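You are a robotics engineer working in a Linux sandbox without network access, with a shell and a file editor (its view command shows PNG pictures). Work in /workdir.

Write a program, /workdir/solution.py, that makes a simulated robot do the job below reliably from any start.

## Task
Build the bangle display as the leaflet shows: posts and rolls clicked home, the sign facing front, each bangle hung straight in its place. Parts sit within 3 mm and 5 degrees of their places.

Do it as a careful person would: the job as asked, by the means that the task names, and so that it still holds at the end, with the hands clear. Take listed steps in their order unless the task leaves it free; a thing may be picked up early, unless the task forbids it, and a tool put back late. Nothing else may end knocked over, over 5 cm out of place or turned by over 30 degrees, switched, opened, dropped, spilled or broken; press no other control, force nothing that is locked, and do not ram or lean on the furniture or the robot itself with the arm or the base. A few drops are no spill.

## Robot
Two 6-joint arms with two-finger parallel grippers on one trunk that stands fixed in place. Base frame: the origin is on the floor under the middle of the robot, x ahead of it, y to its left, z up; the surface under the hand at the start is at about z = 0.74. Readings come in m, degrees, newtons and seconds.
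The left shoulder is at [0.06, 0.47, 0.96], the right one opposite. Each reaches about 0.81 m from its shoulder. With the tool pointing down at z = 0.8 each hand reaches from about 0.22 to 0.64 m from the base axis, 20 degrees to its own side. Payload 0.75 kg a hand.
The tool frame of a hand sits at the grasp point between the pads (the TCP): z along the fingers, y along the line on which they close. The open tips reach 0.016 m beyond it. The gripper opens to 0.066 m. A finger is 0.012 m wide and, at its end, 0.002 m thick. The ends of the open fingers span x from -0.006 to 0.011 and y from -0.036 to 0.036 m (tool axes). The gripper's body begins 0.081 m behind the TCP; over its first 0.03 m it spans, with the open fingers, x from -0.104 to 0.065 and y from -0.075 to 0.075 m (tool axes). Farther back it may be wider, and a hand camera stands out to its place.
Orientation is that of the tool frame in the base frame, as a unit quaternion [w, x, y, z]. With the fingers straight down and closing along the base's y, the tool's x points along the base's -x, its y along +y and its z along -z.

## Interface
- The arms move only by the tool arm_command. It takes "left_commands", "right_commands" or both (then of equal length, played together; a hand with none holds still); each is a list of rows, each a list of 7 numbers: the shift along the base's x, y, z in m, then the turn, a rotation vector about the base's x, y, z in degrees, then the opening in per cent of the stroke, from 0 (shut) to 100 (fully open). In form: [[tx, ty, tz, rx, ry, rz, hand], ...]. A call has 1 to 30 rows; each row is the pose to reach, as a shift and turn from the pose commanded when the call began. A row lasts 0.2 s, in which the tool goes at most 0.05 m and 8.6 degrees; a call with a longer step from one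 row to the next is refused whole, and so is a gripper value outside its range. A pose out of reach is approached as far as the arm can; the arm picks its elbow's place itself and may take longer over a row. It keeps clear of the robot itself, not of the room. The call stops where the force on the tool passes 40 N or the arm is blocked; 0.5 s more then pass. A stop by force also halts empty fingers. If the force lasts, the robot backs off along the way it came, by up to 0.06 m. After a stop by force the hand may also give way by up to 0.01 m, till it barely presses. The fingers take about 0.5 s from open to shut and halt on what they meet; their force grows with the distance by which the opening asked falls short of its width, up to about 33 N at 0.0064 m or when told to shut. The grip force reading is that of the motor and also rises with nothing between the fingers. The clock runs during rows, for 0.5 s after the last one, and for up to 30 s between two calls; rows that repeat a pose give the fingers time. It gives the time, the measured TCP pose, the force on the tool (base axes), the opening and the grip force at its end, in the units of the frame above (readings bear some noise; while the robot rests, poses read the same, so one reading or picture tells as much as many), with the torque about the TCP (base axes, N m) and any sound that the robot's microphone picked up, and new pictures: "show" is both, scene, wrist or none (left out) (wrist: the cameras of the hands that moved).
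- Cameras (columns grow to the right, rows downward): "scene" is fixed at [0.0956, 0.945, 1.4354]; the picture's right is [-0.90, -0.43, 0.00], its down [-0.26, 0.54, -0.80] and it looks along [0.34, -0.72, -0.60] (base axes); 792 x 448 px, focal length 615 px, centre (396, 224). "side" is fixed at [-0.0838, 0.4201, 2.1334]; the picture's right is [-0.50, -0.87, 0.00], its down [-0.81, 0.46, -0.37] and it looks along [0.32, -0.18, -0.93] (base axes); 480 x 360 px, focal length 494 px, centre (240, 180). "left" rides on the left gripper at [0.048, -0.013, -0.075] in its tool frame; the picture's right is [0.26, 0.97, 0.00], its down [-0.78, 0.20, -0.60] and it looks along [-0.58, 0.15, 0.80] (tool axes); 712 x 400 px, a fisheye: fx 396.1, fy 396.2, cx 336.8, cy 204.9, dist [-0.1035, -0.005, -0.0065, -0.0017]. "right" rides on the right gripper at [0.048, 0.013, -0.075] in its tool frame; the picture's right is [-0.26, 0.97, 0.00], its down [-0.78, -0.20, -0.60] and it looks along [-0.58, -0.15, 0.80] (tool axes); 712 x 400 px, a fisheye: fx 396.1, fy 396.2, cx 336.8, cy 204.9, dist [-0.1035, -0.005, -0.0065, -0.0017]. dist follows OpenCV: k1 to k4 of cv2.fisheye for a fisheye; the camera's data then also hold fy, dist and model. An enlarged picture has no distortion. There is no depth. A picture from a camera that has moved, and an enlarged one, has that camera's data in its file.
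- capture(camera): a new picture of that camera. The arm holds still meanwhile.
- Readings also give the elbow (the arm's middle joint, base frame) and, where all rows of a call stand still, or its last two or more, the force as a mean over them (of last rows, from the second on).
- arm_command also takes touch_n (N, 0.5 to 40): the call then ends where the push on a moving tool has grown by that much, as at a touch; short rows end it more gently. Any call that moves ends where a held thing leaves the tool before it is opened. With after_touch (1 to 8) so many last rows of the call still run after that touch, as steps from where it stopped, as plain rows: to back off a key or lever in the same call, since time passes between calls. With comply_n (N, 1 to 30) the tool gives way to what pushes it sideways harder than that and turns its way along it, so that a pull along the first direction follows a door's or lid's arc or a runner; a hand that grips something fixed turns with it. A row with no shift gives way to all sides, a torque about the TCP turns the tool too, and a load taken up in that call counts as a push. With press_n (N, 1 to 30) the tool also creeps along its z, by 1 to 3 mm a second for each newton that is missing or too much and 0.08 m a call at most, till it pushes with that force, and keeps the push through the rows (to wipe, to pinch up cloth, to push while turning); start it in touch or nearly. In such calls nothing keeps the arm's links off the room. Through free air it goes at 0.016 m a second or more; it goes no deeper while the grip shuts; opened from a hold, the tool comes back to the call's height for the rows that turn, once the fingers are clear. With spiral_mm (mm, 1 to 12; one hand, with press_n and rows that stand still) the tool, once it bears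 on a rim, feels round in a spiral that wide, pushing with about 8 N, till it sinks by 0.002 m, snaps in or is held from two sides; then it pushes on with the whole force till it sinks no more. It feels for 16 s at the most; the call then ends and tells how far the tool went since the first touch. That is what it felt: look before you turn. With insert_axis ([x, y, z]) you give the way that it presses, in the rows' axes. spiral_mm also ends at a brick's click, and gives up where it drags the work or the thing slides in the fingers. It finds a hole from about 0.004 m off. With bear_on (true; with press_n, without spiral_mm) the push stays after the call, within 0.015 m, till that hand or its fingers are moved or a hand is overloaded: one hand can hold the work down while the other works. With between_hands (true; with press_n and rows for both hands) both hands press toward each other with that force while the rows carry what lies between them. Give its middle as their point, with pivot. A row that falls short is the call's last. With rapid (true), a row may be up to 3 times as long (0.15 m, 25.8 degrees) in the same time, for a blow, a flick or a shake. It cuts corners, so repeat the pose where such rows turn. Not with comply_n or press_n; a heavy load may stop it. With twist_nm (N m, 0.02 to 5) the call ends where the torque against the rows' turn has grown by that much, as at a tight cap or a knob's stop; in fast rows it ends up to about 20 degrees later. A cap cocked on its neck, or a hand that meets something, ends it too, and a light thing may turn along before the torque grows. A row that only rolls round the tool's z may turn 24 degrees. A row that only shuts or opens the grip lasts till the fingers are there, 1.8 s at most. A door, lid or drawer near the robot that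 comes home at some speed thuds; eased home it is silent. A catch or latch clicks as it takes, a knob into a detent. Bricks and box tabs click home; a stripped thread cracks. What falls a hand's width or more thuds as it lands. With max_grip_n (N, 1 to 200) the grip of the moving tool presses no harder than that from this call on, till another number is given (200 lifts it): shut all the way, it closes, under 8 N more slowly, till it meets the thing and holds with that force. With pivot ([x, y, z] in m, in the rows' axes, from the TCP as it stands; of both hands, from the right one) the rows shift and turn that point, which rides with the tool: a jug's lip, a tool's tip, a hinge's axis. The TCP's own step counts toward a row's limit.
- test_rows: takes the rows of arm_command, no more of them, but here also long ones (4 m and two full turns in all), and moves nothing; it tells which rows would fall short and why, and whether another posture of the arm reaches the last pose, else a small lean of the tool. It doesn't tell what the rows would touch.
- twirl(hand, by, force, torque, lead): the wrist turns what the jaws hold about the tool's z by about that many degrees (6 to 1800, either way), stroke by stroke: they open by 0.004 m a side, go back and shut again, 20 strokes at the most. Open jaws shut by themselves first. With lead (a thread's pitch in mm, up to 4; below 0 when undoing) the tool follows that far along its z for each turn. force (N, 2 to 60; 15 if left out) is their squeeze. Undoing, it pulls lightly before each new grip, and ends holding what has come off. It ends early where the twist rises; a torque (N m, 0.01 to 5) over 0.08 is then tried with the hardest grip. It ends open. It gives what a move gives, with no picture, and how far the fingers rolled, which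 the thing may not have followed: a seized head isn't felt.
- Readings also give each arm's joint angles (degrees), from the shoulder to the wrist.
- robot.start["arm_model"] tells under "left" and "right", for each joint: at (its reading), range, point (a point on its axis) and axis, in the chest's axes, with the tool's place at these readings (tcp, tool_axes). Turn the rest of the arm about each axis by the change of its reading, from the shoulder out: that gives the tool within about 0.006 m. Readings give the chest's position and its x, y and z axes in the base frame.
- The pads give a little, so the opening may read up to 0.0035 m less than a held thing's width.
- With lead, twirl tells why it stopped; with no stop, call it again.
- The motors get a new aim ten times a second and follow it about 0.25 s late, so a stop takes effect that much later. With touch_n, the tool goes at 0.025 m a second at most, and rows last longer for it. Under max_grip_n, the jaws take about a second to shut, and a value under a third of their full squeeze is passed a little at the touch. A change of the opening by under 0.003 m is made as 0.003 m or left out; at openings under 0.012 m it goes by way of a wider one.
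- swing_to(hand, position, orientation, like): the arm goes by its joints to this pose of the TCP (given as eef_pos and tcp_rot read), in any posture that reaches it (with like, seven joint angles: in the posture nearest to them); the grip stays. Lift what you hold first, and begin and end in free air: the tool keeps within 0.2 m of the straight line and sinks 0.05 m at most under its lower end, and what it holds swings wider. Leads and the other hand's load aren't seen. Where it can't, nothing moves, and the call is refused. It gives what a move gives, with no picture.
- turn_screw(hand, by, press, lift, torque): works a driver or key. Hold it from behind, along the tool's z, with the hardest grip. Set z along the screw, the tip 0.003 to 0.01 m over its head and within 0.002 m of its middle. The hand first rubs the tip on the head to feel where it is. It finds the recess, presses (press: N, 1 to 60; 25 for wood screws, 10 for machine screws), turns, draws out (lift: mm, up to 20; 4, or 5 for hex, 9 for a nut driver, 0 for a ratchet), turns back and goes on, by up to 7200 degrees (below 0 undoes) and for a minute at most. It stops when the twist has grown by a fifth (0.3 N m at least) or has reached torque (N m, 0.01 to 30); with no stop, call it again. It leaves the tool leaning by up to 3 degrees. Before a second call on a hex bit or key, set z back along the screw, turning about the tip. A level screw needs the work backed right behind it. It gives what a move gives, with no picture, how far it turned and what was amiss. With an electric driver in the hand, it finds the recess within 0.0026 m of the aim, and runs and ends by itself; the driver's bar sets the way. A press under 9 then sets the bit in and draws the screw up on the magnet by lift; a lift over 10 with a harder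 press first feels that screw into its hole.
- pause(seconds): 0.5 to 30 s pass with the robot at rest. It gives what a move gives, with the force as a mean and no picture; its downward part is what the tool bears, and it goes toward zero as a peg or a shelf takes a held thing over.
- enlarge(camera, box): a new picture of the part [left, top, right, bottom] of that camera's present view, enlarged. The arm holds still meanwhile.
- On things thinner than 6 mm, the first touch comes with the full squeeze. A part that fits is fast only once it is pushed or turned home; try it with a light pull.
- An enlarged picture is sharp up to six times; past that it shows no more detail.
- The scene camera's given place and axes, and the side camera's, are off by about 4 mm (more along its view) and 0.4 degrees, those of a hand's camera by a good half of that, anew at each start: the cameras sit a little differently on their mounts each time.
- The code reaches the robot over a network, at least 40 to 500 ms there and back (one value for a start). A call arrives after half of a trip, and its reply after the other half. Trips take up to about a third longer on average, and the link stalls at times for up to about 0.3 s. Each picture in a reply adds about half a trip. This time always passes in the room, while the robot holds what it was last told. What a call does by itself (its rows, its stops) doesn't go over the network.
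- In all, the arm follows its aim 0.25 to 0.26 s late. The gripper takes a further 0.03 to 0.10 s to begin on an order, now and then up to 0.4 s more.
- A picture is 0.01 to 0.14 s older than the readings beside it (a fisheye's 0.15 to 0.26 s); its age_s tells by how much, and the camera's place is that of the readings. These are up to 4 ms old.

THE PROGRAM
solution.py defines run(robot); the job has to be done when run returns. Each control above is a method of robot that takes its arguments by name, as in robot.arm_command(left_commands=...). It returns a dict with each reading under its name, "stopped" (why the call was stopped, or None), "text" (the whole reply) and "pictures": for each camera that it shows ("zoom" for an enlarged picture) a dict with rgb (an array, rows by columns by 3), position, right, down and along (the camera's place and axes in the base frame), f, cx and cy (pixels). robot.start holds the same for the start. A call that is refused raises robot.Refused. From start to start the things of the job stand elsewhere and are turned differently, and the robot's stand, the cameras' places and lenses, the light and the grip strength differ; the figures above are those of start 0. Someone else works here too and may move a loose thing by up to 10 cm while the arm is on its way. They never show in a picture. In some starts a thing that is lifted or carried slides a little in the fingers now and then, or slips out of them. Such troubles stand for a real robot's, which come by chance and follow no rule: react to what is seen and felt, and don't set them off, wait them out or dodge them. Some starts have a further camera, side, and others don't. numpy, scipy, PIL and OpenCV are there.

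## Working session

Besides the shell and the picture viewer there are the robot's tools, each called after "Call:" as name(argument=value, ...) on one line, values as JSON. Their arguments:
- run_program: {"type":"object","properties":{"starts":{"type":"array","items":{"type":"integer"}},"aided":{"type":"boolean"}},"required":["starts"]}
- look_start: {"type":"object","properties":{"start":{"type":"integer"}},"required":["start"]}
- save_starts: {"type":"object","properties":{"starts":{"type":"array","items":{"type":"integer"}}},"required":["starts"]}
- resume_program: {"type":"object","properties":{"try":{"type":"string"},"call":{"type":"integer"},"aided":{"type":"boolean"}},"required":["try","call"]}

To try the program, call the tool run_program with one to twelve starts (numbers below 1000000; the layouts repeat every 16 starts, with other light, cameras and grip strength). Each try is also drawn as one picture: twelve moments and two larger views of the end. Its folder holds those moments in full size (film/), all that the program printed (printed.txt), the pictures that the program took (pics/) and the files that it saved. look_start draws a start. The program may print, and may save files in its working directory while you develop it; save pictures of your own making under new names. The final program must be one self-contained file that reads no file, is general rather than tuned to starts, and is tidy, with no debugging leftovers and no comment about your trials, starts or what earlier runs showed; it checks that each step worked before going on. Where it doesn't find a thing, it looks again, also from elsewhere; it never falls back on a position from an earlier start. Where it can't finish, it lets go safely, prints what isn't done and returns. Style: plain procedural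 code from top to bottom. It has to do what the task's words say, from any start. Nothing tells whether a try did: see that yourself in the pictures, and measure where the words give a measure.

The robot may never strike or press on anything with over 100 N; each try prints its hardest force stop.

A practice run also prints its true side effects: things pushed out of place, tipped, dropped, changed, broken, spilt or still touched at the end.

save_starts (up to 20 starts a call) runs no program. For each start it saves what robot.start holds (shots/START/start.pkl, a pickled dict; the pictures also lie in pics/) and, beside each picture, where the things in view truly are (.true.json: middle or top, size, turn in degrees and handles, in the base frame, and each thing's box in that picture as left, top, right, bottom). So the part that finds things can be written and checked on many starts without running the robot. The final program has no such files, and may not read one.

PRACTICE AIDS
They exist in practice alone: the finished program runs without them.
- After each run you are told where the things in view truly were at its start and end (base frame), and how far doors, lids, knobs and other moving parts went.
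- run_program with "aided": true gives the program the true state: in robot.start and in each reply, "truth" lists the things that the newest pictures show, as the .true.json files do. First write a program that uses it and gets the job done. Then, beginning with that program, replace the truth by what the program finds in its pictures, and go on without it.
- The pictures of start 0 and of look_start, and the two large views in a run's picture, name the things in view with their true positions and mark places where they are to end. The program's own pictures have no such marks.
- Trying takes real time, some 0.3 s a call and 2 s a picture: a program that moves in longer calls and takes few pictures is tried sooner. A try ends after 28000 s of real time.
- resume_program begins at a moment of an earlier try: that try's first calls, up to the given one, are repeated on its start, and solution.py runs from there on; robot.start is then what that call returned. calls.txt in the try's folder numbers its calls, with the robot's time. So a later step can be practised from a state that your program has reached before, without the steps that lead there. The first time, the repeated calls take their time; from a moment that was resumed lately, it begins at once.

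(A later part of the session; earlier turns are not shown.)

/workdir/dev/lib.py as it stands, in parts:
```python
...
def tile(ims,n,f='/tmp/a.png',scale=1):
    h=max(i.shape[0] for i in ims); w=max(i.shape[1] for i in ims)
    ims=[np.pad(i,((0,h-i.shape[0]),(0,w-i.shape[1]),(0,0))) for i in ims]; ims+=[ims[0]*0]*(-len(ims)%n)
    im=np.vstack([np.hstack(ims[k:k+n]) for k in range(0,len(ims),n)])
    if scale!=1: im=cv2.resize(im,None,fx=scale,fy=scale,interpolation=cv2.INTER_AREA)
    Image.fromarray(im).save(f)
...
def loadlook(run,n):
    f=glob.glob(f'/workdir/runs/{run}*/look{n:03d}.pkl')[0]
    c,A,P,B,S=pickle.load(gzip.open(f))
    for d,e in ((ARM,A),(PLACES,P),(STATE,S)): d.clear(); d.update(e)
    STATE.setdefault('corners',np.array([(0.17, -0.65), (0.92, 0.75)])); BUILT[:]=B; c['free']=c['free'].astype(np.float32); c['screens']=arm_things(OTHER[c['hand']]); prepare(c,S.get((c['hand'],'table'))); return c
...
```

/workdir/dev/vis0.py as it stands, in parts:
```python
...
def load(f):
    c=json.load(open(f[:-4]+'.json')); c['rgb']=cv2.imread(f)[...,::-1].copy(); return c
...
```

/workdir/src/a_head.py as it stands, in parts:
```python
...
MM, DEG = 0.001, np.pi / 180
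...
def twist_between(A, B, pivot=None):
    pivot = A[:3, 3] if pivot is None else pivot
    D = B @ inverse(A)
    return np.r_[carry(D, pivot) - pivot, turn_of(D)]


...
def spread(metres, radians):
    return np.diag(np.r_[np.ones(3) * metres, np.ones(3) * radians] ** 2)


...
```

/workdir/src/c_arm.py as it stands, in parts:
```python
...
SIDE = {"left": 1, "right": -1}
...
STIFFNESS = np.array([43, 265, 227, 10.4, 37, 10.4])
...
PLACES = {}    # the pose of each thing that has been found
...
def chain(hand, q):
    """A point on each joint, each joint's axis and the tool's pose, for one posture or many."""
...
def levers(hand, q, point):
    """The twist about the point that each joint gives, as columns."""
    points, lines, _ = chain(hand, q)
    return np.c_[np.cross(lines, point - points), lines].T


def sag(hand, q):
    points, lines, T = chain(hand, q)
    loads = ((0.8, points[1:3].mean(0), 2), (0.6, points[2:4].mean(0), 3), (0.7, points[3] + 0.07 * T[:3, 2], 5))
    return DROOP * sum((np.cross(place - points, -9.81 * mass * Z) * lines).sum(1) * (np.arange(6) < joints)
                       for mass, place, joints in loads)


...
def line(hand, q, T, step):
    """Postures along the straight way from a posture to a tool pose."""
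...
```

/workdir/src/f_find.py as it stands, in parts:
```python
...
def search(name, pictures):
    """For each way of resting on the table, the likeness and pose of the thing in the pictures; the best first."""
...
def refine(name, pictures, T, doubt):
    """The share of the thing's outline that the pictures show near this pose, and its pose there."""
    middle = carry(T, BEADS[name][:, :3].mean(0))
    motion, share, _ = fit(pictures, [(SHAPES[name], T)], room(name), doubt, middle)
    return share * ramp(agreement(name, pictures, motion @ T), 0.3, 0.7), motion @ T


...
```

View /tmp/a.png

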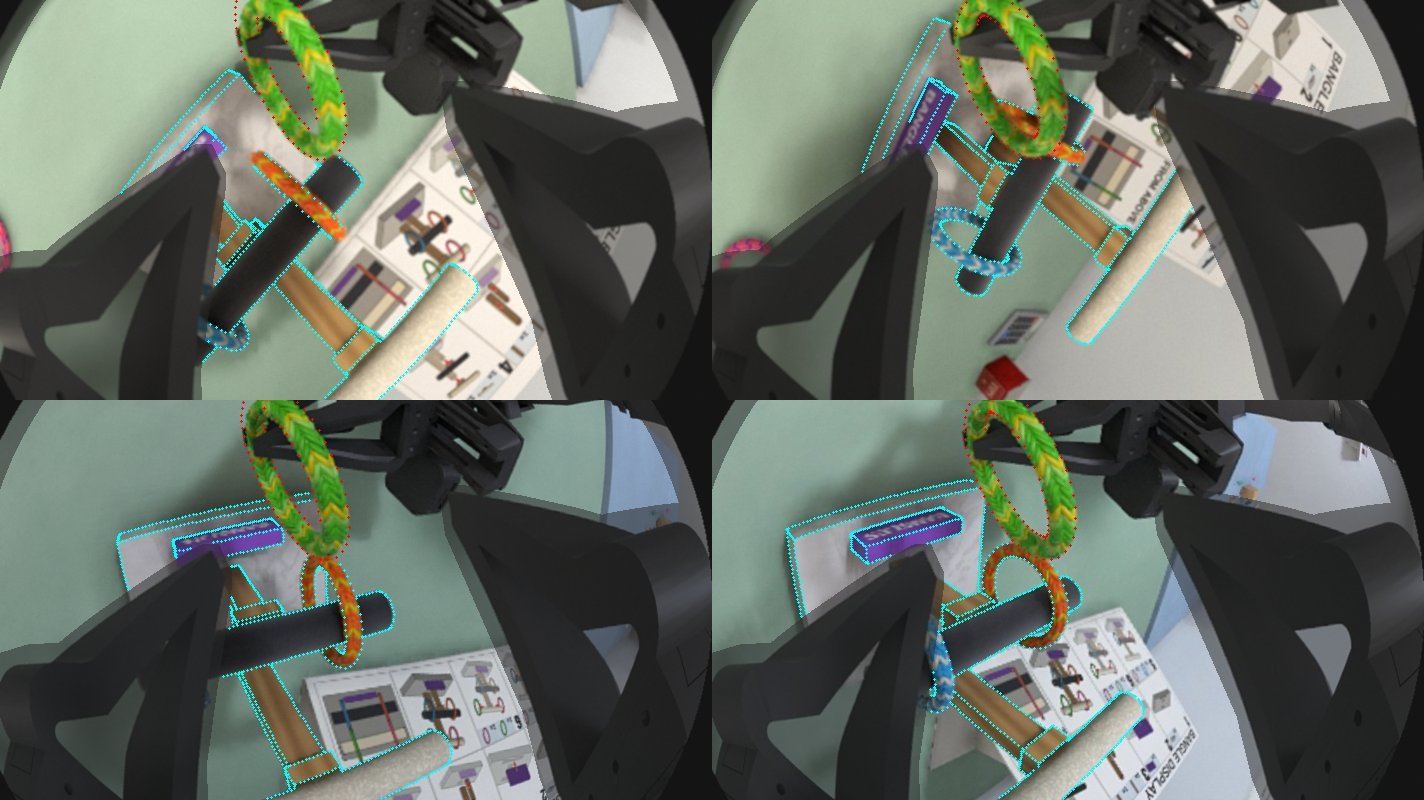

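```bash
cd /workdir && cat src/d_vision.py
```

```text
# ---------------------------------------------------------------- fitting shapes to pictures

# Ranges of greenness, warmth and lightness (logarithms), each taken against the table's.
COLOURS = {
    "marble": ((-0.25, -0.065), (-0.22, 0.33), (-0.75, 2)),
    "cream": ((-0.25, -0.055), (-0.08, 0.40), (-0.70, 2)),
    "black": ((-0.28, -0.055), (-0.30, 0.30), (-5, -0.40)),
    "sheen": ((-0.28, -0.045), (-0.30, 0.33), (-5, 0.15)),
    "wood": ((-0.18, 0.10), (0.33, 1.05), (-2, 2)),
    "pale": ((-0.22, 0.10), (0.18, 1.05), (-2, 2)),
    "stone": ((-0.25, -0.028), (-0.22, 0.40), (-1.0, 2)),
    "purple": ((-2, -0.30), (-0.60, -0.03), (-3, 2)),
    "pink": ((-2, -0.30), (0.0, 1.20), (-3, 2)),
    "orange": ((-0.45, 0.55), (0.90, 5), (-3, 2)),
    "green": ((0.17, 3), (-0.10, 1.70), (-3, 2)),
    "blue": ((-0.20, 0.35), (-3, -0.26), (-3, 2)),
    "table": ((-0.05, 0.10), (-0.28, 0.28), (-3, 2)),
}
PATTERNED = ("purple", "pink", "orange", "green", "blue")
# Wider ranges for the edges of things, where glare and the table's cast show.
AT_EDGES = {"black": "sheen", "wood": "pale", "marble": "stone", "cream": "stone"}


def prepare(picture, table_colour=None):
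    """Adds the colour layers; returns the table's colour, against which they are taken."""
    rgb = picture["rgb"].astype(np.float32)
    r, g, b = np.moveaxis(np.log(cv2.GaussianBlur(rgb, (0, 0), 0.6) + 6), 2, 0)
    tone = np.dstack([g - (r + b) / 2, r - b, (r + g + b) / 3])
    table = (tone[..., 0] > 0.09) & (tone[..., 0] < 0.35) & (abs(tone[..., 1]) < 0.45) & (tone[..., 2] > 4)
    if table.mean() > 0.04 or table_colour is None:
        table_colour = np.median(tone[table], axis=0) if table.any() else np.array([0.13, 0, 5])
    picture["tone"] = tone - table_colour.astype(np.float32)
    picture["lab"] = cv2.cvtColor(rgb / 255, cv2.COLOR_RGB2Lab)
    picture["layers"] = {}
    return table_colour


def layer(picture, colour, far=0.4):
    """How much each pixel looks like that colour (0 to 1); letters and odd strands seen that far off are filled in."""
    gap = int(0.003 * picture["f"] / far) if colour in PATTERNED else 0
    if (colour, gap) not in picture["layers"]:
        like = 1
        for k, ((low, high), soft) in enumerate(zip(COLOURS[colour], (0.025, 0.08, 0.2))):
            value = picture["tone"][..., k]
            like = like * ramp(value, low - soft, low + soft) * ramp(-value, -high - soft, -high + soft)
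        if gap:
            disc = cv2.getStructuringElement(cv2.MORPH_ELLIPSE, (2 * gap + 1,) * 2)
            like = cv2.morphologyEx(like, cv2.MORPH_CLOSE, disc)
        picture["layers"][colour, gap] = like.astype(np.float32)
    return picture["layers"][colour, gap]


def project(picture, points):
    x, y, z = np.moveaxis(carry(inverse(picture["T"]), points), -1, 0)
    if "dist" in picture:
        off = np.maximum(np.hypot(x, y), 1e-9)
        angle = np.arctan2(off, z)
        bent = np.minimum(angle, 1.2) ** 2
        scale = angle * np.polyval(np.r_[picture["dist"][::-1], 1], bent) / off
    else:
        scale = 1 / np.maximum(z, 1e-3)
    return np.stack([picture["cx"] - 0.5 + picture["f"] * scale * x,
                     picture["cy"] - 0.5 + picture.get("fy", picture["f"]) * scale * y], -1)


def sample(image, pixels, outside=0):
    pixels = pixels.astype(np.float32).reshape((-1, pixels.shape[-2], 2) if pixels.ndim > 2 else (-1, 1, 2))
    return cv2.remap(image, pixels[..., 0], pixels[..., 1], cv2.INTER_LINEAR, borderValue=outside)


def screened(shape, eye, points, margin):
    """Which of the points lie behind the shape, grown by the margin, as seen from the eye (or each from its own)."""
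    if shape["kind"] == "hole":
        return np.zeros(len(points), bool)
    rays = points - eye
    if shape["kind"] == "ring":
        ahead = shape["middle"][:, None] - eye
        along = (ahead * rays).sum(2) / (rays ** 2).sum(1)
        miss = np.linalg.norm(along[..., None] * rays - ahead, axis=2)
        return ((miss < TUBE + margin) & (along > 0) & (along < 1 - 2 * TUBE / np.linalg.norm(rays, axis=1))).any(0)
    normals, offsets = shape["planes"][:, :3], shape["planes"][:, 3]
    slope = rays @ normals.T
    meet = (margin - eye @ normals.T - offsets) / np.where(abs(slope) < 1e-12, 1e-12, slope)
    return np.where(slope < 0, meet, 0).max(1).clip(0) < np.where(slope >= 0, meet, 1).min(1).clip(max=1)


def in_sight(eye, points, things, margin):
    seen, eye = np.ones(len(points), bool), np.broadcast_to(eye, points.shape)
    for shapes, T in things:
        eyes, local = carry(inverse(T), eye), carry(inverse(T), points)
        for shape in shapes:
            if shape["kind"] != "hole":
                rays, ahead = local - eyes, shape["centre"] - eyes
                along = ((ahead * rays).sum(1) / (rays ** 2).sum(1)).clip(0, 1)
                miss = np.linalg.norm(along[:, None] * rays - ahead, axis=1)
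                near = seen & (miss < np.linalg.norm(shape["half"]) + 0.01)
                if near.any():
                    seen[near] = ~screened(shape, eyes[near], local[near], margin)
    return seen


def unhidden(picture, things, grow):
    """1 for the pixels that none of the things covers."""
    covered = np.zeros(picture["rgb"].shape[:2], np.uint8)
    for shapes, T in things:
        for shape in shapes:
            if shape["kind"] == "ring":
                thick = 2 * TUBE * picture["f"] / np.linalg.norm(T[:3, 3] - picture["T"][:3, 3])
                pixels = project(picture, carry(T, shape["middle"])).clip(-3000, 3000).astype(np.int32)
                cv2.polylines(covered, [pixels], True, 1, int(thick) + 1)
            elif shape["kind"] == "solid":
                points = carry(T, np.linspace(shape["a"], shape["b"], 8).reshape(-1, 3))
                points = points[unit(points - picture["T"][:3, 3]) @ picture["T"][:3, 2] > 0.2]
                if len(points):
                    cv2.fillConvexPoly(covered, cv2.convexHull(project(picture, points).astype(np.int32)), 1)
    return 1 - cv2.dilate(covered, np.ones((2 * int(grow * picture["f"]) + 1,) * 2)).astype(np.float32)


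def outline(shape, eye, step):
    """Points on the shape's visible edges, the way each runs, the way out, and which are folds."""
    if shape["kind"] == "ring":
        middle = shape["middle"]
        way = unit(np.roll(middle, -1, 0) - np.roll(middle, 1, 0))
        out = unit(np.cross(way, middle - eye))
        keep = np.tile(abs((way * unit(middle - eye)).sum(1)) < 0.97, 2)
        points, out = np.r_[middle + TUBE * out, middle - TUBE * out], np.r_[out, -out]
        keep &= ~screened(shape, eye, 2 * (points + 0.005 * out) - eye, 0)
        return points[keep], np.r_[way, way][keep], out[keep], np.zeros(keep.sum(), bool)
    if shape["kind"] == "hole":
        keep = np.full(4, (eye[2] - shape["a"][0, 2]) * shape["facing"] > 0.15 * np.linalg.norm(eye - shape["a"][0]))
        out, fold = np.cross(Z, shape["b"] - shape["a"]), ~keep
        step = step / 2
    else:
        one, other = (shape[k][:, :3] @ eye + shape[k][:, 3] > 0 for k in ("one", "other"))
        fold = one & other & ((shape["one"][:, :3] * shape["other"][:, :3]).sum(1) < 0.3)
        keep, out = fold | (one ^ other), shape["one"][:, :3] + shape["other"][:, :3]
    a, b = shape["a"][keep], shape["b"][keep]
    marks = np.r_[0, np.cumsum(np.linalg.norm(b - a, axis=1))]
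    at = np.arange(step / 2, marks[-1], step)
    k = np.searchsorted(marks, at) - 1
    way = unit(b - a)[k]
    return a[k] + way * (at - marks[k])[:, None], way, out[keep][k], fold[keep][k]


def edge_profiles(picture, group, others, reach):
    """For points on the group's edges: how much the picture looks like that edge, across it.

    group and others are lists of (shapes, pose); the others only screen the group.
    """
    eye = picture["T"][:3, 3]
    across = np.arange(-reach - 3, reach + 3.01, 0.5)
    found = []
    for shapes, T in group:
        far = round(np.linalg.norm(eye - T[:3, 3]) * 25 + 0.5) / 25
        step = max(far * 3.5 / picture["f"], 0.0012)
        for shape in shapes:
            points, way, out, fold = outline(shape, carry(inverse(T), eye), step)
            points, way, out = carry(T, points), way @ T[:3, :3].T, out @ T[:3, :3].T
            if not len(points):
                continue
            keep = sample(picture["free"], project(picture, points)).ravel() > 0.99
            keep[keep] = in_sight(eye, points[keep], group, -0.0002) & in_sight(eye, points[keep], others, 0.0015)
            if not keep.any():
                continue
            points, way, out, fold = points[keep], way[keep], out[keep], fold[keep]
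            pixel = project(picture, points)
            along = unit(project(picture, points + 1e-4 * way) - pixel)
            normal = along[:, ::-1] * [1, -1]
            normal *= np.sign(((project(picture, points + 1e-4 * out) - pixel) * normal).sum(1))[:, None]
            coarse = max(1, 0.0005 * picture["f"] / far) if shape["kind"] == "ring" else 1
            scan = pixel[:, None] + coarse * across[:, None] * normal[:, None]
            colour = shape.get("colour", "table")
            own = layer(picture, AT_EDGES.get(colour, colour), far)
            image = 50 * cv2.GaussianBlur(own, (0, 0), 0.7 * coarse) if shape["kind"] == "ring" else picture["lab"]
            shade = np.atleast_3d(sum(sample(image, scan + k * coarse * along[:, None]) for k in (-1.3, 0, 1.3)) / 3)
            change = (shade[:, 8:-4] + shade[:, 7:-5] - shade[:, 5:-7] - shade[:, 4:-8]) / 2
            strength = np.linalg.norm(change * [1, 1.3, 1.3][:change.shape[2]], axis=2)
            if shape["kind"] == "hole":
                trust = (change[..., 0] < 0) * 1.0
            else:
                like = sample(own, scan)
                inside = np.maximum(like[:, :-12], like[:, 2:-10])
                beyond = np.minimum(like[:, 12:], like[:, 10:-2])
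                trust = np.where(fold[:, None], 0.5 * np.minimum(inside, beyond),
                                 (0.1 + 0.9 * inside) * (1 - 0.6 * beyond))
            trust = trust * (sample(picture["free"], scan)[:, 6:-6] > 0.5)
            found.append((points, pixel, normal / coarse, strength, trust * strength / (strength + 5), fold))
    return [np.concatenate(column) for column in zip(*found)]


def edge_slopes(picture, points, pixel, normal, pivot):
    """How far each edge point goes across its edge, in pixels, for each part of a twist."""
    pull = np.stack([((project(picture, points + 1e-5 * e) - pixel) * normal).sum(1) / 1e-5 for e in np.eye(3)], 1)
    return np.hstack([pull, np.cross(points - pivot, pull)])


def best_twist(scores, slopes, middle, doubt, reach):
    """The twist that lays most points on edges, by a random search that narrows down."""
    rows, width = np.arange(len(scores))[:, None], scores.shape[1]
    root, weigh = np.linalg.cholesky(doubt), np.linalg.inv(doubt)
    tries = middle + RANDOM.normal(size=(1200, 6)) @ root.T * 1.2
    tries[0] = 0
    for blur in (reach / 4, reach / 6, reach / 9, reach / 14, reach / 20):
        wide = cv2.dilate(scores.astype(np.float32), np.ones((1, 2 * int(blur) + 1)))
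        wide = np.pad(cv2.GaussianBlur(wide, (8 * int(blur + 1) + 1, 1), 1 + blur), ((0, 0), (1, 1)))
        place = (2 * slopes @ tries.T + width / 2 + 1).astype(int).clip(0, width + 1)
        merit = wide[rows, place].mean(0) - 0.002 * (((tries - middle) @ weigh) * (tries - middle)).sum(1)
        best = tries[np.argsort(-merit)[:30]]
        scatter = np.linalg.inv(weigh * 3 + slopes.T @ slopes / len(slopes) / (0.5 * blur + 0.3) ** 2)
        tries = np.r_[best, np.repeat(best, 20, 0) + RANDOM.normal(size=(600, 6)) @ np.linalg.cholesky(scatter).T]
    return best[0]


def fit(pictures, group, others, doubt, pivot):
    """Moves the group as a whole onto its edges in the pictures.

    doubt is the covariance of its twist about the pivot. Returns the motion, the share of the
    outline that was found, and the doubt that is left.
    """
    motion, reach, left, share = pose(), max(40, round(0.065 * pictures[0]["f"])), doubt, 0.0
    weigh = np.linalg.inv(doubt)
    for stage in range(5):
        shifted = [(shapes, motion @ T) for shapes, T in group]
        centre = carry(motion, pivot)
        parts = []
        for picture in pictures:
            found = edge_profiles(picture, shifted, others + picture["screens"], reach)
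            if found:
                parts.append([edge_slopes(picture, *found[:3], centre), *found[3:]])
        if sum(len(part[0]) for part in parts) < 10:
            return pose(), 0.0, doubt
        slopes, strength, scores, fold = (np.concatenate(column) for column in zip(*parts))
        back = -twist_between(pose(), motion, pivot)
        if stage < 2:
            unsure = doubt if stage == 0 else doubt / 6
            width = float(np.clip(2.5 * np.sqrt(((slopes @ unsure) * slopes).sum(1).mean()), 5, reach))
            few = slice(None, None, len(slopes) // 350 + 1)
            twist = best_twist(scores[few], slopes[few], back if stage == 0 else back / 3, unsure, width)
            reach = round(reach / 3) if stage == 0 else 4
        else:
            across = np.arange(-reach, reach + 0.01, 0.5)[1:-1]
            peak = (strength[:, 1:-1] >= strength[:, :-2]) & (strength[:, 1:-1] > strength[:, 2:])
            rows = np.arange(len(slopes))
            k = (peak * scores[:, 1:-1] * np.exp(-0.5 * (across / 2) ** 2)).argmax(1)
            a, b, c = (strength[rows, k + i] for i in range(3))
            gap = across[k] + 0.25 * np.clip((a - c) / np.minimum(a - 2 * b + c, -1e-6), -1, 1)
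            trust = scores[rows, k + 1] * peak[rows, k]
            twist = np.zeros(6)
            for _ in range(5):
                miss = gap - slopes @ twist
                weight = trust / (1 + (miss / 1.2) ** 2) ** 2
                known = slopes.T @ (slopes * weight[:, None]) * 0.5
                left = np.linalg.inv(known + weigh)
                twist = left @ (slopes.T @ (weight * gap) * 0.5 + weigh @ back)
            share = np.average((abs(miss) < 1.5) & (trust > 0.2), weights=np.where(fold, 0.3, 1))
        motion = twisted(motion, twist, centre)
    return motion, share, left
```

```bash
cd /workdir && cat dev/lib.py | head -60; cat > /tmp/t1.py <<'EOF'
import sys,glob,re
exec(open('dev/lib.py').read())
for run,n,name in [('020_start168',366,'green bangle'),('020_start168',379,'green bangle'),('021_start179',377,'green bangle'),('021_start179',388,'green bangle')]:
    p=loadlook(f'runs/{run}/look{n:03d}.pkl')
    T=PLACES[name]; doubt=spread(0.003,3*DEG)
    for rep in range(3):
        out=[]
        s,U=refine(name,[p],T,doubt); out.append(f"{s:.2f} {twist_between(T,U)[:3]*1e3}")
        for w in (4,12):
            s,U=refine(name,[p],refine(name,[p],T,doubt*w)[1],doubt); out.append(f"{s:.2f} {twist_between(T,U)[:3]*1e3}")
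        print(run,n,' | '.join(out))
EOF
python3 /tmp/t1.py
```

```text
import sys,glob,json,pickle
for f in sorted(glob.glob('/workdir/src/*.py')): exec(compile(open(f).read(),f,'exec'))
from PIL import Image
np.set_printoptions(suppress=True,linewidth=200,precision=2)
def campose(c): return pose(Rotation.from_matrix(np.array([c['right'],c['down'],c['along']]).T).as_matrix(),c['position'])
def rd(r,h):
    w,x,y,z=r[h+'_tcp_rot']; return pose(Rotation.from_quat([x,y,z,w]).as_matrix(),r[h+'_eef_pos'])
def loadpic(f):
    c=json.load(open(f[:-4]+'.json')); c['rgb']=cv2.imread(f)[...,::-1].copy(); c['T']=campose(c); prepare(c); c['free']=np.ones(c['rgb'].shape[:2],np.float32); c['screens']=[]; return c
def truth(s):
    th={}
    for c in ['scene','side','left','right']:
        for t in json.load(open(f'/workdir/shots/{s}/pics/000_{c}.true.json'))['things']: th[t['name']]=t
    return th
def draw(im,c,group,col=(255,0,0),k=1,others=[]):
    f=edge_profiles(c,group,others,2)
    if f:
      for u in (f[1]+.5)*k-.5:
        x,y=int(round(u[0])),int(round(u[1]))
        if 0<=x<im.shape[1]-1 and 0<=y<im.shape[0]-1: im[y:y+1+(k>1),x:x+1+(k>1)]=col
def finger_free(c,Ttool,w,grow=7):
    m=np.zeros(c['rgb'].shape[:2],np.uint8)
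    for s in fingers(w):
        P=(s['a'][:,None]+np.linspace(0,1,6)[:,None]*(s['b']-s['a'])[:,None]).reshape(-1,3)
        cv2.fillConvexPoly(m,cv2.convexHull(project(c,carry(Ttool,P)).clip(-2000,2000).astype(np.int32)),1)
    if 'dist' in c:
        yy,xx=np.mgrid[:m.shape[0],:m.shape[1]]; m[np.hypot(xx-c['cx'],yy-c['cy'])>365]=1
    return 1-cv2.dilate(m,np.ones((2*grow+1,)*2)).astype(np.float32)
def tile(ims,n,f='/tmp/a.png',scale=1):
    h=max(i.shape[0] for i in ims); w=max(i.shape[1] for i in ims)
    ims=[np.pad(i,((0,h-i.shape[0]),(0,w-i.shape[1]),(0,0))) for i in ims]; ims+=[ims[0]*0]*(-len(ims)%n)
    im=np.vstack([np.hstack(ims[k:k+n]) for k in range(0,len(ims),n)])
    if scale!=1: im=cv2.resize(im,None,fx=scale,fy=scale,interpolation=cv2.INTER_AREA)
    Image.fromarray(im).save(f)
def true_pose(t):
    n=t['name']; c=np.array(t['centre']); Rz=lambda a:turn(Z*a*DEG); y=t['yaw']
    if 'bangle' in n: return [pose(turn(X*np.pi/2),c)]
    if 'plinth' in n: return [pose(Rz(y+90),c-Z*.012)]
    if 'sign' in n: return [pose(Rz(y+90),c-Z*.02)]
    if 'post' in n:
        R=Rz(y+90)@turn(Y*np.pi/2); return [pose(Q,c-Q[:,2]*t['size'][2]/2) for Q in (R,Rz(180)@R)]
    R=Rz(y+90); Rs=[R] if t['tilt']<40 else [R@turn(Y*s*t['tilt']*DEG) for s in(1,-1)]
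    return [pose(Q,c-Q[:,2]*.019) for Q in Rs]
import gzip
def loadlook(run,n):
    f=glob.glob(f'/workdir/runs/{run}*/look{n:03d}.pkl')[0]
    c,A,P,B,S=pickle.load(gzip.open(f))
    for d,e in ((ARM,A),(PLACES,P),(STATE,S)): d.clear(); d.update(e)
    STATE.setdefault('corners',np.array([(0.17, -0.65), (0.92, 0.75)])); BUILT[:]=B; c['free']=c['free'].astype(np.float32); c['screens']=arm_things(OTHER[c['hand']]); prepare(c,S.get((c['hand'],'table'))); return c
def loadstate(run,n):
    _,A,P,B,S=pickle.load(gzip.open(glob.glob(f'/workdir/runs/{run}*/state{n:03d}.pkl')[0]))
    for d,e in ((ARM,A),(PLACES,P),(STATE,S)): d.clear(); d.update(e)
    BUILT[:]=B; STATE.setdefault('corners',PLACES['plinth'][:2,3]+np.array([(-.28,-.7),(.5,.7)]) if 'plinth' in P else np.array([(0.17, -0.65), (0.92, 0.75)]))
    for v in STATE.values():
        if isinstance(v,dict) and 'free' in v: v['free']=v['free'].astype(np.float32)Traceback (most recent call last):
  File "/tmp/t1.py", line 4, in <module>
    p=loadlook(f'runs/{run}/look{n:03d}.pkl')
TypeError: loadlook() missing 1 required positional argument: 'n'
```

```bash
cd /workdir && sed -i "s|p=loadlook(f'runs/{run}/look{n:03d}.pkl')|p=loadlook(run,n)|" /tmp/t1.py && python3 /tmp/t1.py
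```

```text
020_start168 366 0.55 [-0.74  1.14  1.12] | 0.72 [-6.41 -0.64  7.4 ] | 0.75 [-7.14 -0.9   8.39]
020_start168 366 0.61 [-0.15  0.95 -0.26] | 0.72 [-6.26 -0.59  7.23] | 0.75 [-7.14 -0.9   8.39]
020_start168 366 0.64 [ 0.02  1.01 -0.44] | 0.74 [-6.46 -0.65  7.46] | 0.75 [-7.13 -0.9   8.38]
020_start168 379 0.49 [0.83 0.96 1.38] | 0.55 [ 4.41  0.41 -1.44] | 0.53 [1.   0.95 1.2 ]
020_start168 379 0.51 [0.87 0.97 1.31] | 0.53 [1.   0.95 1.19] | 0.54 [ 4.51  0.4  -1.56]
020_start168 379 0.50 [0.56 1.05 1.5 ] | 0.52 [1.   0.95 1.19] | 0.54 [ 4.5   0.4  -1.54]
021_start179 377 0.65 [-0.85 -0.34  0.74] | 0.76 [-3.35 -3.49  7.31] | 0.80 [-3.87 -4.28  9.21]
021_start179 377 0.65 [-0.86 -0.34  0.75] | 0.74 [-3.32 -3.36  6.81] | 0.80 [-3.89 -4.33  9.34]
021_start179 377 0.65 [-0.85 -0.33  0.73] | 0.74 [-3.31 -3.34  6.76] | 0.80 [-3.91 -4.33  9.34]
021_start179 388 0.65 [-1.79 -0.51  1.62] | 0.67 [-2.68 -2.35  2.79] | 0.65 [-3.11 -3.16  3.4 ]
021_start179 388 0.64 [-1.75 -0.45  1.57] | 0.66 [-2.68 -2.34  2.78] | 0.65 [-3.08 -3.1   3.35]
021_start179 388 0.64 [-1.75 -0.44  1.57] | 0.66 [-2.72 -2.44  2.84] | 0.65 [-3.11 -3.15  3.38]
```

```bash
cd /workdir && grep -c press_home runs/02[01]*/log.txt | tr '\n' ' '; echo; python3 - <<'EOF'
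import glob,re,numpy as np
for f in sorted(glob.glob('runs/02[01]*/log.txt')):
    cur=None; out={}
    for l in open(f):
        m=re.search(r'put (.*) t=',l)
        if m: cur=m.group(1)
        m=re.search(r'bear (\d+) 2 part-seat \[([^\]]*)\]',l)
        if m:
            v=np.array(m.group(2).split(),float); out.setdefault(cur,[]).append((int(m.group(1)),np.hypot(*v[:2]),v[2]))
    print(f[5:17],' | '.join(f"{k[:5]} {max(a for a,b,c in v)}N {max(b for a,b,c in v):.0f} {min(c for a,b,c in v):.0f}" for k,v in out.items()))
EOF
```

```text
runs/020_start160/log.txt:0 runs/020_start161/log.txt:0 runs/020_start163/log.txt:0 runs/020_start164/log.txt:0 runs/020_start165/log.txt:0 runs/020_start166/log.txt:0 runs/020_start168/log.txt:0 runs/020_start169/log.txt:0 runs/020_start172/log.txt:0 runs/020_start173/log.txt:0 runs/020_start187/log.txt:1 runs/020_start188/log.txt:1 runs/021_start174/log.txt:0 runs/021_start175/log.txt:0 runs/021_start176/log.txt:0 runs/021_start177/log.txt:0 runs/021_start178/log.txt:0 runs/021_start179/log.txt:0 runs/021_start180/log.txt:0 runs/021_start181/log.txt:0 runs/021_start182/log.txt:0 runs/021_start183/log.txt:0 runs/021_start184/log.txt:0 runs/021_start186/log.txt:0 
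020_start160 short 14N 2 -0 | tall  12N 6 1 | black 12N 1 -0 | cream 14N 4 -3
020_start161 short 14N 3 -1 | tall  14N 7 -1 | black 8N 1 -0 | cream 12N 3 -2
020_start163 short 12N 4 -0 | tall  12N 9 -0 | black 12N 1 -0 | cream 10N 2 0
020_start164 short 14N 6 -1 | tall  16N 11 -1 | black 16N 3 -1 | cream 14N 3 -2
020_start165 short 12N 3 -0 | tall  10N 12 1 | black 20N 1 -0 | cream 10N 1 1
020_start166 short 14N 5 -0 | tall  12N 8 1 | black 14N 1 0 | cream 14N 2 -0
020_start168 short 12N 4 -1 | tall  12N 5 1 | black 8N 1 -0 | cream 12N 2 -1
020_start169 short 14N 3 0 | tall  12N 8 0 | black 14N 2 -1 | cream 12N 1 0
020_start172 short 14N 3 1 | tall  10N 9 0 | black 18N 3 0 | cream 18N 4 -2
020_start173 short 12N 2 2 | tall  12N 7 1 | black 8N 1 0 | cream 12N 3 -1
020_start187 short 12N 3 -0 | tall  10N 9 -0 | black 14N 2 -1 | cream 14N 5 -3
020_start188 short 12N 2 1 | tall  14N 10 1 | black 20N 3 0 | cream 16N 4 -2
021_start174 short 10N 2 -0 | tall  12N 10 0 | black 16N 2 -0 | cream 12N 1 -1
021_start175 short 14N 4 -0 | tall  10N 5 0 | black 16N 1 -0 | cream 8N 1 0
021_start176 short 14N 1 -0 | tall  12N 2 0 | black 12N 1 -0 | cream 14N 4 -2
021_start177 short 12N 3 -0 | tall  12N 6 0 | black 8N 0 -0 | cream 14N 4 -2
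021_start178 short 12N 4 -0 | tall  12N 23 -2 | black 8N 3 -1 | cream 14N 2 -0
021_start179 short 12N 4 -0 | tall  10N 8 0 | black 14N 1 -0 | cream 14N 3 -1
021_start180 short 10N 3 0 | tall  12N 5 -0 | black 16N 2 -1 | cream 14N 3 -2
021_start181 short 12N 2 0 | tall  12N 15 -2 | black 16N 1 -1 | cream 14N 2 0
021_start182 short 12N 4 0 | tall  12N 8 -0 | black 16N 1 0 | cream 14N 3 -0
021_start183 short 14N 9 -4 | tall  12N 20 -0 | black 12N 1 0 | cream 14N 3 -1
021_start184 short 12N 4 -0 | tall  12N 5 1 | black 8N 1 0 | cream 12N 2 -0
021_start186 short 12N 3 -0 | tall  12N 12 -0 | black 18N 1 -1 | cream 8N 0 0
```

```bash
cd /workdir && for r in 021_start178 021_start183 021_start186; do awk '/put tall post/{p=1} /build_in black/{p=0} p' runs/$r/log.txt | grep -E "bear|observed|>>|choice" | tail -12 | cut -c1-170; echo; done
```

```text
143   bear 1 8 part-seat [-0.9   2.94 14.61]mm [ 0.45 -0.17  0.42]deg F[-0.6  0.5  5.9] w22.8
149   observed tall post [-3.54 -0.6  23.06]mm [0.06 0.89 0.8 ]deg truth ([0.598, 0.0, 0.86], 90.0, 1)
152   bear 1 8 part-seat [-1.13 -0.08  5.26]mm [ 0.49  0.34 -0.52]deg F[1.6 1.5 1.3] w22.8
153   bear 2 5 part-seat [-2.32  0.47  1.85]mm [ 0.92  0.95 -0.5 ]deg F[-3.8 -5.6  5.5] w22.8
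154   bear 4 2 part-seat [-1.47  1.49  1.44]mm [ 1.59  1.06 -0.97]deg F[-3.  -6.5  7.3] w22.8
155   bear 6 2 part-seat [-3.12  3.56  1.41]mm [ 2.54  1.78 -1.37]deg F[-3.3 -5.3 11.9] w23.1
156   bear 8 2 part-seat [-4.59  5.97  1.31]mm [ 3.64  2.52 -1.8 ]deg F[-3.2 -6.4 15.8] w23.1
157   bear 10 2 part-seat [-7.18  9.68  1.23]mm [ 5.07  3.52 -2.14]deg F[-0.5 -3.7 17.9] w23.5
158      >> arm_command  ['heard: snap']
158   bear 12 2 part-seat [-14.41  17.76  -1.84]mm [ 6.63  5.05 -2.17]deg F[-0.3 -4.8 18.8] w24.1
159   bear 0.0 3 part-seat [-2.74  2.07 -3.86]mm [ 0.6   0.46 -0.22]deg F[-3.1 -3.9 -1.1] w23.1
170  observed tall post [-0.09  0.03  0.58]mm [-0.03 -0.06 -0.55]deg truth ([0.6, 0.0, 0.838], 89.0, 0)

155   bear 1 8 part-seat [ 1.35  0.99 14.71]mm [ 0.54 -0.23 -0.12]deg F[-2.6 -3.3  6. ] w22.8
162   observed tall post [-2.6  -2.84 24.22]mm [-0.58  1.2  -0.09]deg truth ([0.598, -0.001, 0.861], 89.0, 1)
166   bear 1 8 part-seat [-2.32 -1.26  2.99]mm [ 0.25  0.91 -0.45]deg F[-4.1 -5.2  1.9] w22.8
167   bear 2 5 part-seat [-0.27  0.44  1.5 ]mm [ 0.84  1.15 -0.45]deg F[ -7.4 -10.4   3.9] w22.8
168   bear 4 2 part-seat [0.69 1.28 1.38]mm [ 1.53  1.31 -0.9 ]deg F[-5.8 -8.6  7.8] w22.8
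169   bear 6 2 part-seat [-0.37  3.09  1.2 ]mm [ 2.53  1.88 -1.41]deg F[-2.7 -5.7 11.1] w23.0
170   bear 8 2 part-seat [-2.54  5.8   1.15]mm [ 3.8   2.87 -1.86]deg F[-1.8 -5.6 14.6] w23.2
171   bear 10 2 part-seat [-3.55  7.11  1.21]mm [ 4.73  3.66 -1.88]deg F[ 2.8  1.9 16.3] w23.2
172      >> arm_command  ['heard: snap']
172   bear 12 2 part-seat [-12.3   15.94  -0.29]mm [ 6.2   4.89 -1.86]deg F[ 0.6 -2.8 19.5] w24.0
173   bear 0.0 3 part-seat [-0.94  2.06 -2.16]mm [ 0.87  0.6  -0.58]deg F[-0.7  0.3 -1.9] w22.8
182  observed tall post [0.11 0.   0.63]mm [ 0.11 -0.12 -0.38]deg truth ([0.6, 0.001, 0.838], 89.0, 0)

136   observed tall post [-0.2   1.32 46.51]mm [-0.03 -0.39  0.49]deg truth ([0.498, 0.052, 0.883], 90.0, 0)
144   observed tall post [-2.13 -0.65 21.91]mm [-0.51  0.17  0.2 ]deg truth ([0.497, 0.051, 0.859], 90.0, 0)
155   bear 1 8 part-seat [-0.72 -0.27  7.17]mm [ 0.28  0.44 -0.04]deg F[ 0.4 -1.4  2. ] w22.8
156   bear 2 5 part-seat [-2.05 -0.5   1.49]mm [ 0.45  0.73 -0.35]deg F[-0.3 -0.3  5.3] w22.8
157   bear 4 2 part-seat [-2.15  0.24  1.44]mm [ 1.07  1.07 -0.88]deg F[-1.6 -7.5 10. ] w22.8
158   bear 6 2 part-seat [-2.73  1.52  1.  ]mm [ 1.88  1.66 -1.22]deg F[ 3.3  2.2 12.3] w22.8
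159   bear 8 2 part-seat [-5.43  3.45  0.91]mm [ 2.88  3.02 -1.56]deg F[ 0.  -4.8 16. ] w23.0
160   bear 10 2 part-seat [-7.77  5.03  0.71]mm [ 3.61  3.89 -1.92]deg F[ 2.9  0.6 18. ] w23.0
161      >> arm_command  ['heard: snap']
161   bear 12 2 part-seat [-10.07   6.59  -0.03]mm [ 4.49  4.96 -2.46]deg F[ 1.8 -5.6 22.4] w23.3
162   bear 0.0 3 part-seat [-1.02  0.85 -0.73]mm [ 0.49  0.4  -0.19]deg F[-1.7 -5.4  1.1] w22.8
171  observed tall post [ 0.19 -0.06  0.38]mm [-0.04  0.04 -0.92]deg truth ([0.499, 0.05, 0.838], 89.0, 0)
```

```bash
cd /workdir && cat > /tmp/t2.py <<'EOF'
exec(open('dev/lib.py').read())
for run,a,b in [('021_start178',153,159),('021_start183',167,173),('021_start186',156,162),('021_start176',0,0)]:
    R=pickle.load(open(f'runs/{run}/replies.pkl','rb'))
    prev=None
    for k,(n,name,kw,r,A) in enumerate(R):
        if a<=n<=b:
            hand=[h for h in SIDE if h+'_commands' in kw][0]
            A2=R[k+1][4][hand]; q=A2['q']; aim=A2['aim']
            T=chain(hand,q)[2]; W=np.r_[r[hand+'_contact_force'],r[hand+'_ft_torque']]
            tau=-levers(hand,q,T[:3,3]).T@W
            if n==a: q0=q; print(run,hand,q/DEG,'z',T[:3,2],'y',T[:3,1])
            print(n,'dq',(q-q0)/DEG,'K(aim-q)',(aim+sag(hand,q)-q)*STIFFNESS,'tau',tau,'W',W)
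EOF
python3 /tmp/t2.py
```

```text
021_start178 right [ 55.97  62.56  44.12  91.39 -52.27 -76.68] z [ 0.98  0.04 -0.19] y [-0.04  1.    0.01]
153 dq [0. 0. 0. 0. 0. 0.] K(aim-q) [ 0.26  7.2  -2.16  0.01  0.14  0.2 ] tau [1.11 3.23 1.03 0.59 1.34 0.31] W [-3.8  -5.6   5.5  -0.33  0.12 -0.05]
154 dq [-0.08  0.31 -0.61  0.41 -0.22  0.26] K(aim-q) [0.32 7.17 1.08 0.28 0.4  0.19] tau [1.86 4.34 1.61 1.05 1.54 0.52] W [-3.   -6.5   7.3  -0.52  0.06  0.07]
155 dq [-0.16  0.26 -0.98  1.64 -0.22  0.18] K(aim-q) [0.38 8.8  3.36 0.41 0.5  0.24] tau [0.96 7.77 3.75 2.13 1.41 0.58] W [-3.3  -5.3  11.9  -0.54 -0.31  0.2 ]
156 dq [-0.27  0.21 -1.34  2.86 -0.18  0.26] K(aim-q) [ 0.46 10.42  5.57  0.54  0.57  0.25] tau [ 1.51 10.46  5.21  2.81  1.67  0.65] W [-3.2  -6.4  15.8  -0.59 -0.38  0.28]
157 dq [-0.39 -0.02 -1.46  4.34  0.08  0.53] K(aim-q) [ 0.55 12.89  6.85  0.62  0.51  0.24] tau [ 1.45 12.01  6.47  3.27  1.22  0.68] W [-0.5  -3.7  17.9  -0.63 -0.33  0.24]
158 dq [-0.15  0.13 -2.05  6.54  0.39  0.43] K(aim-q) [ 0.38 13.6   9.99  0.58  0.4   0.29] tau [ 2.21 12.66  6.79  3.35  1.45  0.6 ] W [-0.3  -4.8  18.8  -0.57 -0.36  0.14]
159 dq [ 0.28  0.82 -0.18 -1.07 -0.1   0.85] K(aim-q) [ 0.05  2.04 -2.27 -0.15  0.11  0.02] tau [ 0.65 -1.13 -1.21 -0.68  0.72 -0.06] W [-3.1  -3.9  -1.1   0.02  0.28 -0.15]
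021_start183 right [ 55.44  63.73  42.15 -87.44  53.17 102.75] z [ 0.98  0.01 -0.2 ] y [-0.01  1.    0.02]
167 dq [0. 0. 0. 0. 0. 0.] K(aim-q) [ 0.08  4.72  0.57 -0.05 -0.02  0.26] tau [ 1.79  1.91 -0.25 -0.01 -1.99  0.19] W [ -7.4  -10.4    3.9   -0.17   0.22   0.11]
168 dq [-0.13  0.25 -0.59  0.49  0.15  0.17] K(aim-q) [ 0.18  4.97  3.71  0.21 -0.21  0.26] tau [ 1.52  4.66  1.54  1.12 -1.8   0.5 ] W [-5.8  -8.6   7.8  -0.46 -0.06  0.23]
169 dq [-0.22  0.25 -0.95  1.5   0.26  0.36] K(aim-q) [ 0.24  6.34  5.92  0.37 -0.38  0.25] tau [ 1.3   7.34  3.57  2.02 -1.2   0.45] W [-2.7  -5.7  11.1  -0.37 -0.3   0.42]
170 dq [-0.35  0.11 -1.29  3.09  0.18  0.32] K(aim-q) [ 0.35  8.39  8.08  0.43 -0.43  0.28] tau [ 1.67  9.8   5.04  2.71 -1.26  0.53] W [-1.8  -5.6  14.6  -0.44 -0.39  0.43]
171 dq [-0.63 -0.37 -0.82  4.02 -0.43  0.56] K(aim-q) [ 0.55 12.01  7.01  0.6  -0.14  0.27] tau [-0.07 11.2   6.65  3.34  0.11  0.68] W [ 2.8   1.9  16.3  -0.6  -0.33  0.4 ]
172 dq [-0.13 -0.55 -0.88  5.73 -0.47  0.9 ] K(aim-q) [ 0.18 14.22  8.04  0.64 -0.2   0.23] tau [ 1.62 13.26  7.36  3.57 -1.05  0.56] W [ 0.6  -2.8  19.5  -0.54 -0.37  0.14]
173 dq [ 0.32  0.6  -0.1  -0.95  0.48  1.11] K(aim-q) [-0.16  0.57  0.15 -0.22 -0.23  0.03] tau [-0.29 -1.46 -0.9  -0.52 -0.01 -0.03] W [-0.7   0.3  -1.9  -0.01  0.21 -0.21]
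021_start186 right [ 65.17  61.15  46.03 -67.54  58.57  94.03] z [ 0.88  0.03 -0.47] y [-0.04  1.    0.  ]
156 dq [0. 0. 0. 0. 0. 0.] K(aim-q) [ 0.23  6.75  0.08  0.12 -0.15  0.08] tau [-0.05  3.22  1.64  0.76 -0.19  0.19] W [-0.3  -0.3   5.3  -0.21  0.11  0.02]
157 dq [-0.1   0.09 -0.39  0.57  0.18  0.23] K(aim-q) [ 0.31  7.63  2.37  0.35 -0.3   0.07] tau [ 2.18  5.85  2.25  1.58 -1.58  0.22] W [-1.6  -7.5  10.   -0.18 -0.23  0.12]
158 dq [-0.28 -0.04 -0.41  1.3  -0.06  0.54] K(aim-q) [ 0.44  9.52  3.14  0.55 -0.19  0.04] tau [0.7  8.16 4.89 2.61 0.17 0.44] W [ 3.3   2.2  12.3  -0.42 -0.32  0.12]
159 dq [-0.54 -0.34 -0.59  3.1  -0.36  0.16] K(aim-q) [ 0.64 12.22  4.6   0.55 -0.03  0.13] tau [ 1.66 10.12  5.06  2.94 -0.86  0.43] W [ 0.   -4.8  16.   -0.27 -0.47  0.36]
160 dq [-0.64 -0.48 -0.78  4.27 -0.4   0.09] K(aim-q) [ 0.71 14.18  6.04  0.67 -0.04  0.17] tau [ 0.95 11.8   6.73  3.55  0.11  0.59] W [ 2.9   0.6  18.   -0.47 -0.44  0.34]
161 dq [-0.81 -0.53 -1.12  5.7  -0.4  -0.01] K(aim-q) [ 0.84 15.72  8.13  0.74 -0.09  0.21] tau [ 2.83 14.28  7.36  4.06 -0.86  0.57] W [ 1.8  -5.6  22.4  -0.35 -0.47  0.48]
162 dq [ 0.05  0.49 -0.34 -0.47 -0.15  0.34] K(aim-q) [ 0.2   3.18  0.72 -0.12 -0.01 -0.  ] tau [ 1.5   0.32 -0.51 -0.4  -1.06 -0.28] W [-1.7  -5.4   1.1   0.23  0.25 -0.14]
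```

```bash
cd /workdir && cat > /tmp/t3.py <<'EOF'
exec(open('dev/lib.py').read())
allD=[]
for f in sorted(glob.glob('runs/02[01]*/replies.pkl')):
    R=pickle.load(open(f,'rb')); D=[]
    for k,(n,name,kw,r,A) in enumerate(R[:-1]):
        if name!='arm_command' or r['stopped']: continue
        hand=[h for h in SIDE if h+'_commands' in kw][0]
        A2=R[k+1][4][hand]; q=A2['q']; aim=A2['aim']
        T=chain(hand,q)[2]; W=np.r_[r[hand+'_contact_force'],r[hand+'_ft_torque']]
        tau=-levers(hand,q,T[:3,3]).T@W
        if abs(q[4])>25*DEG: D.append((aim-q,sag(hand,q),tau))
    allD+=D
D=np.array(allD)
pickle.dump(D,open('/tmp/D.pkl','wb'))
for j in range(6):
    A=np.c_[D[:,0,j],D[:,1,j]]; c=np.linalg.lstsq(A,D[:,2,j],rcond=None)[0]
    print(j,c,np.std(A@c-D[:,2,j]),np.std(D[:,2,j]))
ims=[]
for j in range(6):
    im=np.full((400,500,3),255,np.uint8); x=(D[:,0,j]+D[:,1,j])/DEG; y=D[:,2,j]
    sx=np.percentile(abs(x),99.9)*1.1; sy=np.percentile(abs(y),99.9)*1.1
    for a,b in zip(x,y): cv2.circle(im,(int(250+250*a/sx),int(200-200*b/sy)),1,(0,0,200),-1)
    cv2.line(im,(0,200),(500,200),(0,0,0)); cv2.line(im,(250,0),(250,400),(0,0,0))
    cv2.line(im,(0,int(200+200*sx*DEG*STIFFNESS[j]/sy)),(500,int(200-200*sx*DEG*STIFFNESS[j]/sy)),(255,0,0))
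    cv2.putText(im,f"j{j+1} x+-{sx:.1f}deg y+-{sy:.1f}Nm",(5,20),0,.6,(0,0,0)); ims.append(im)
tile(ims,3)
EOF
python3 /tmp/t3.py
```

```text
0 [28.61  0.  ] 0.6029197021460379 0.6218660057322744
1 [119.57 110.42] 1.4396836735752392 2.141362494060708
2 [126.46 136.23] 1.0710860219633604 1.6612591881324117
3 [39.44 39.15] 0.28095984878350555 0.4939362094575944
4 [55.08 72.73] 0.8459411732155386 0.9419932602343956
5 [7.89 0.  ] 0.08923092132830952 0.1073879275575602
```

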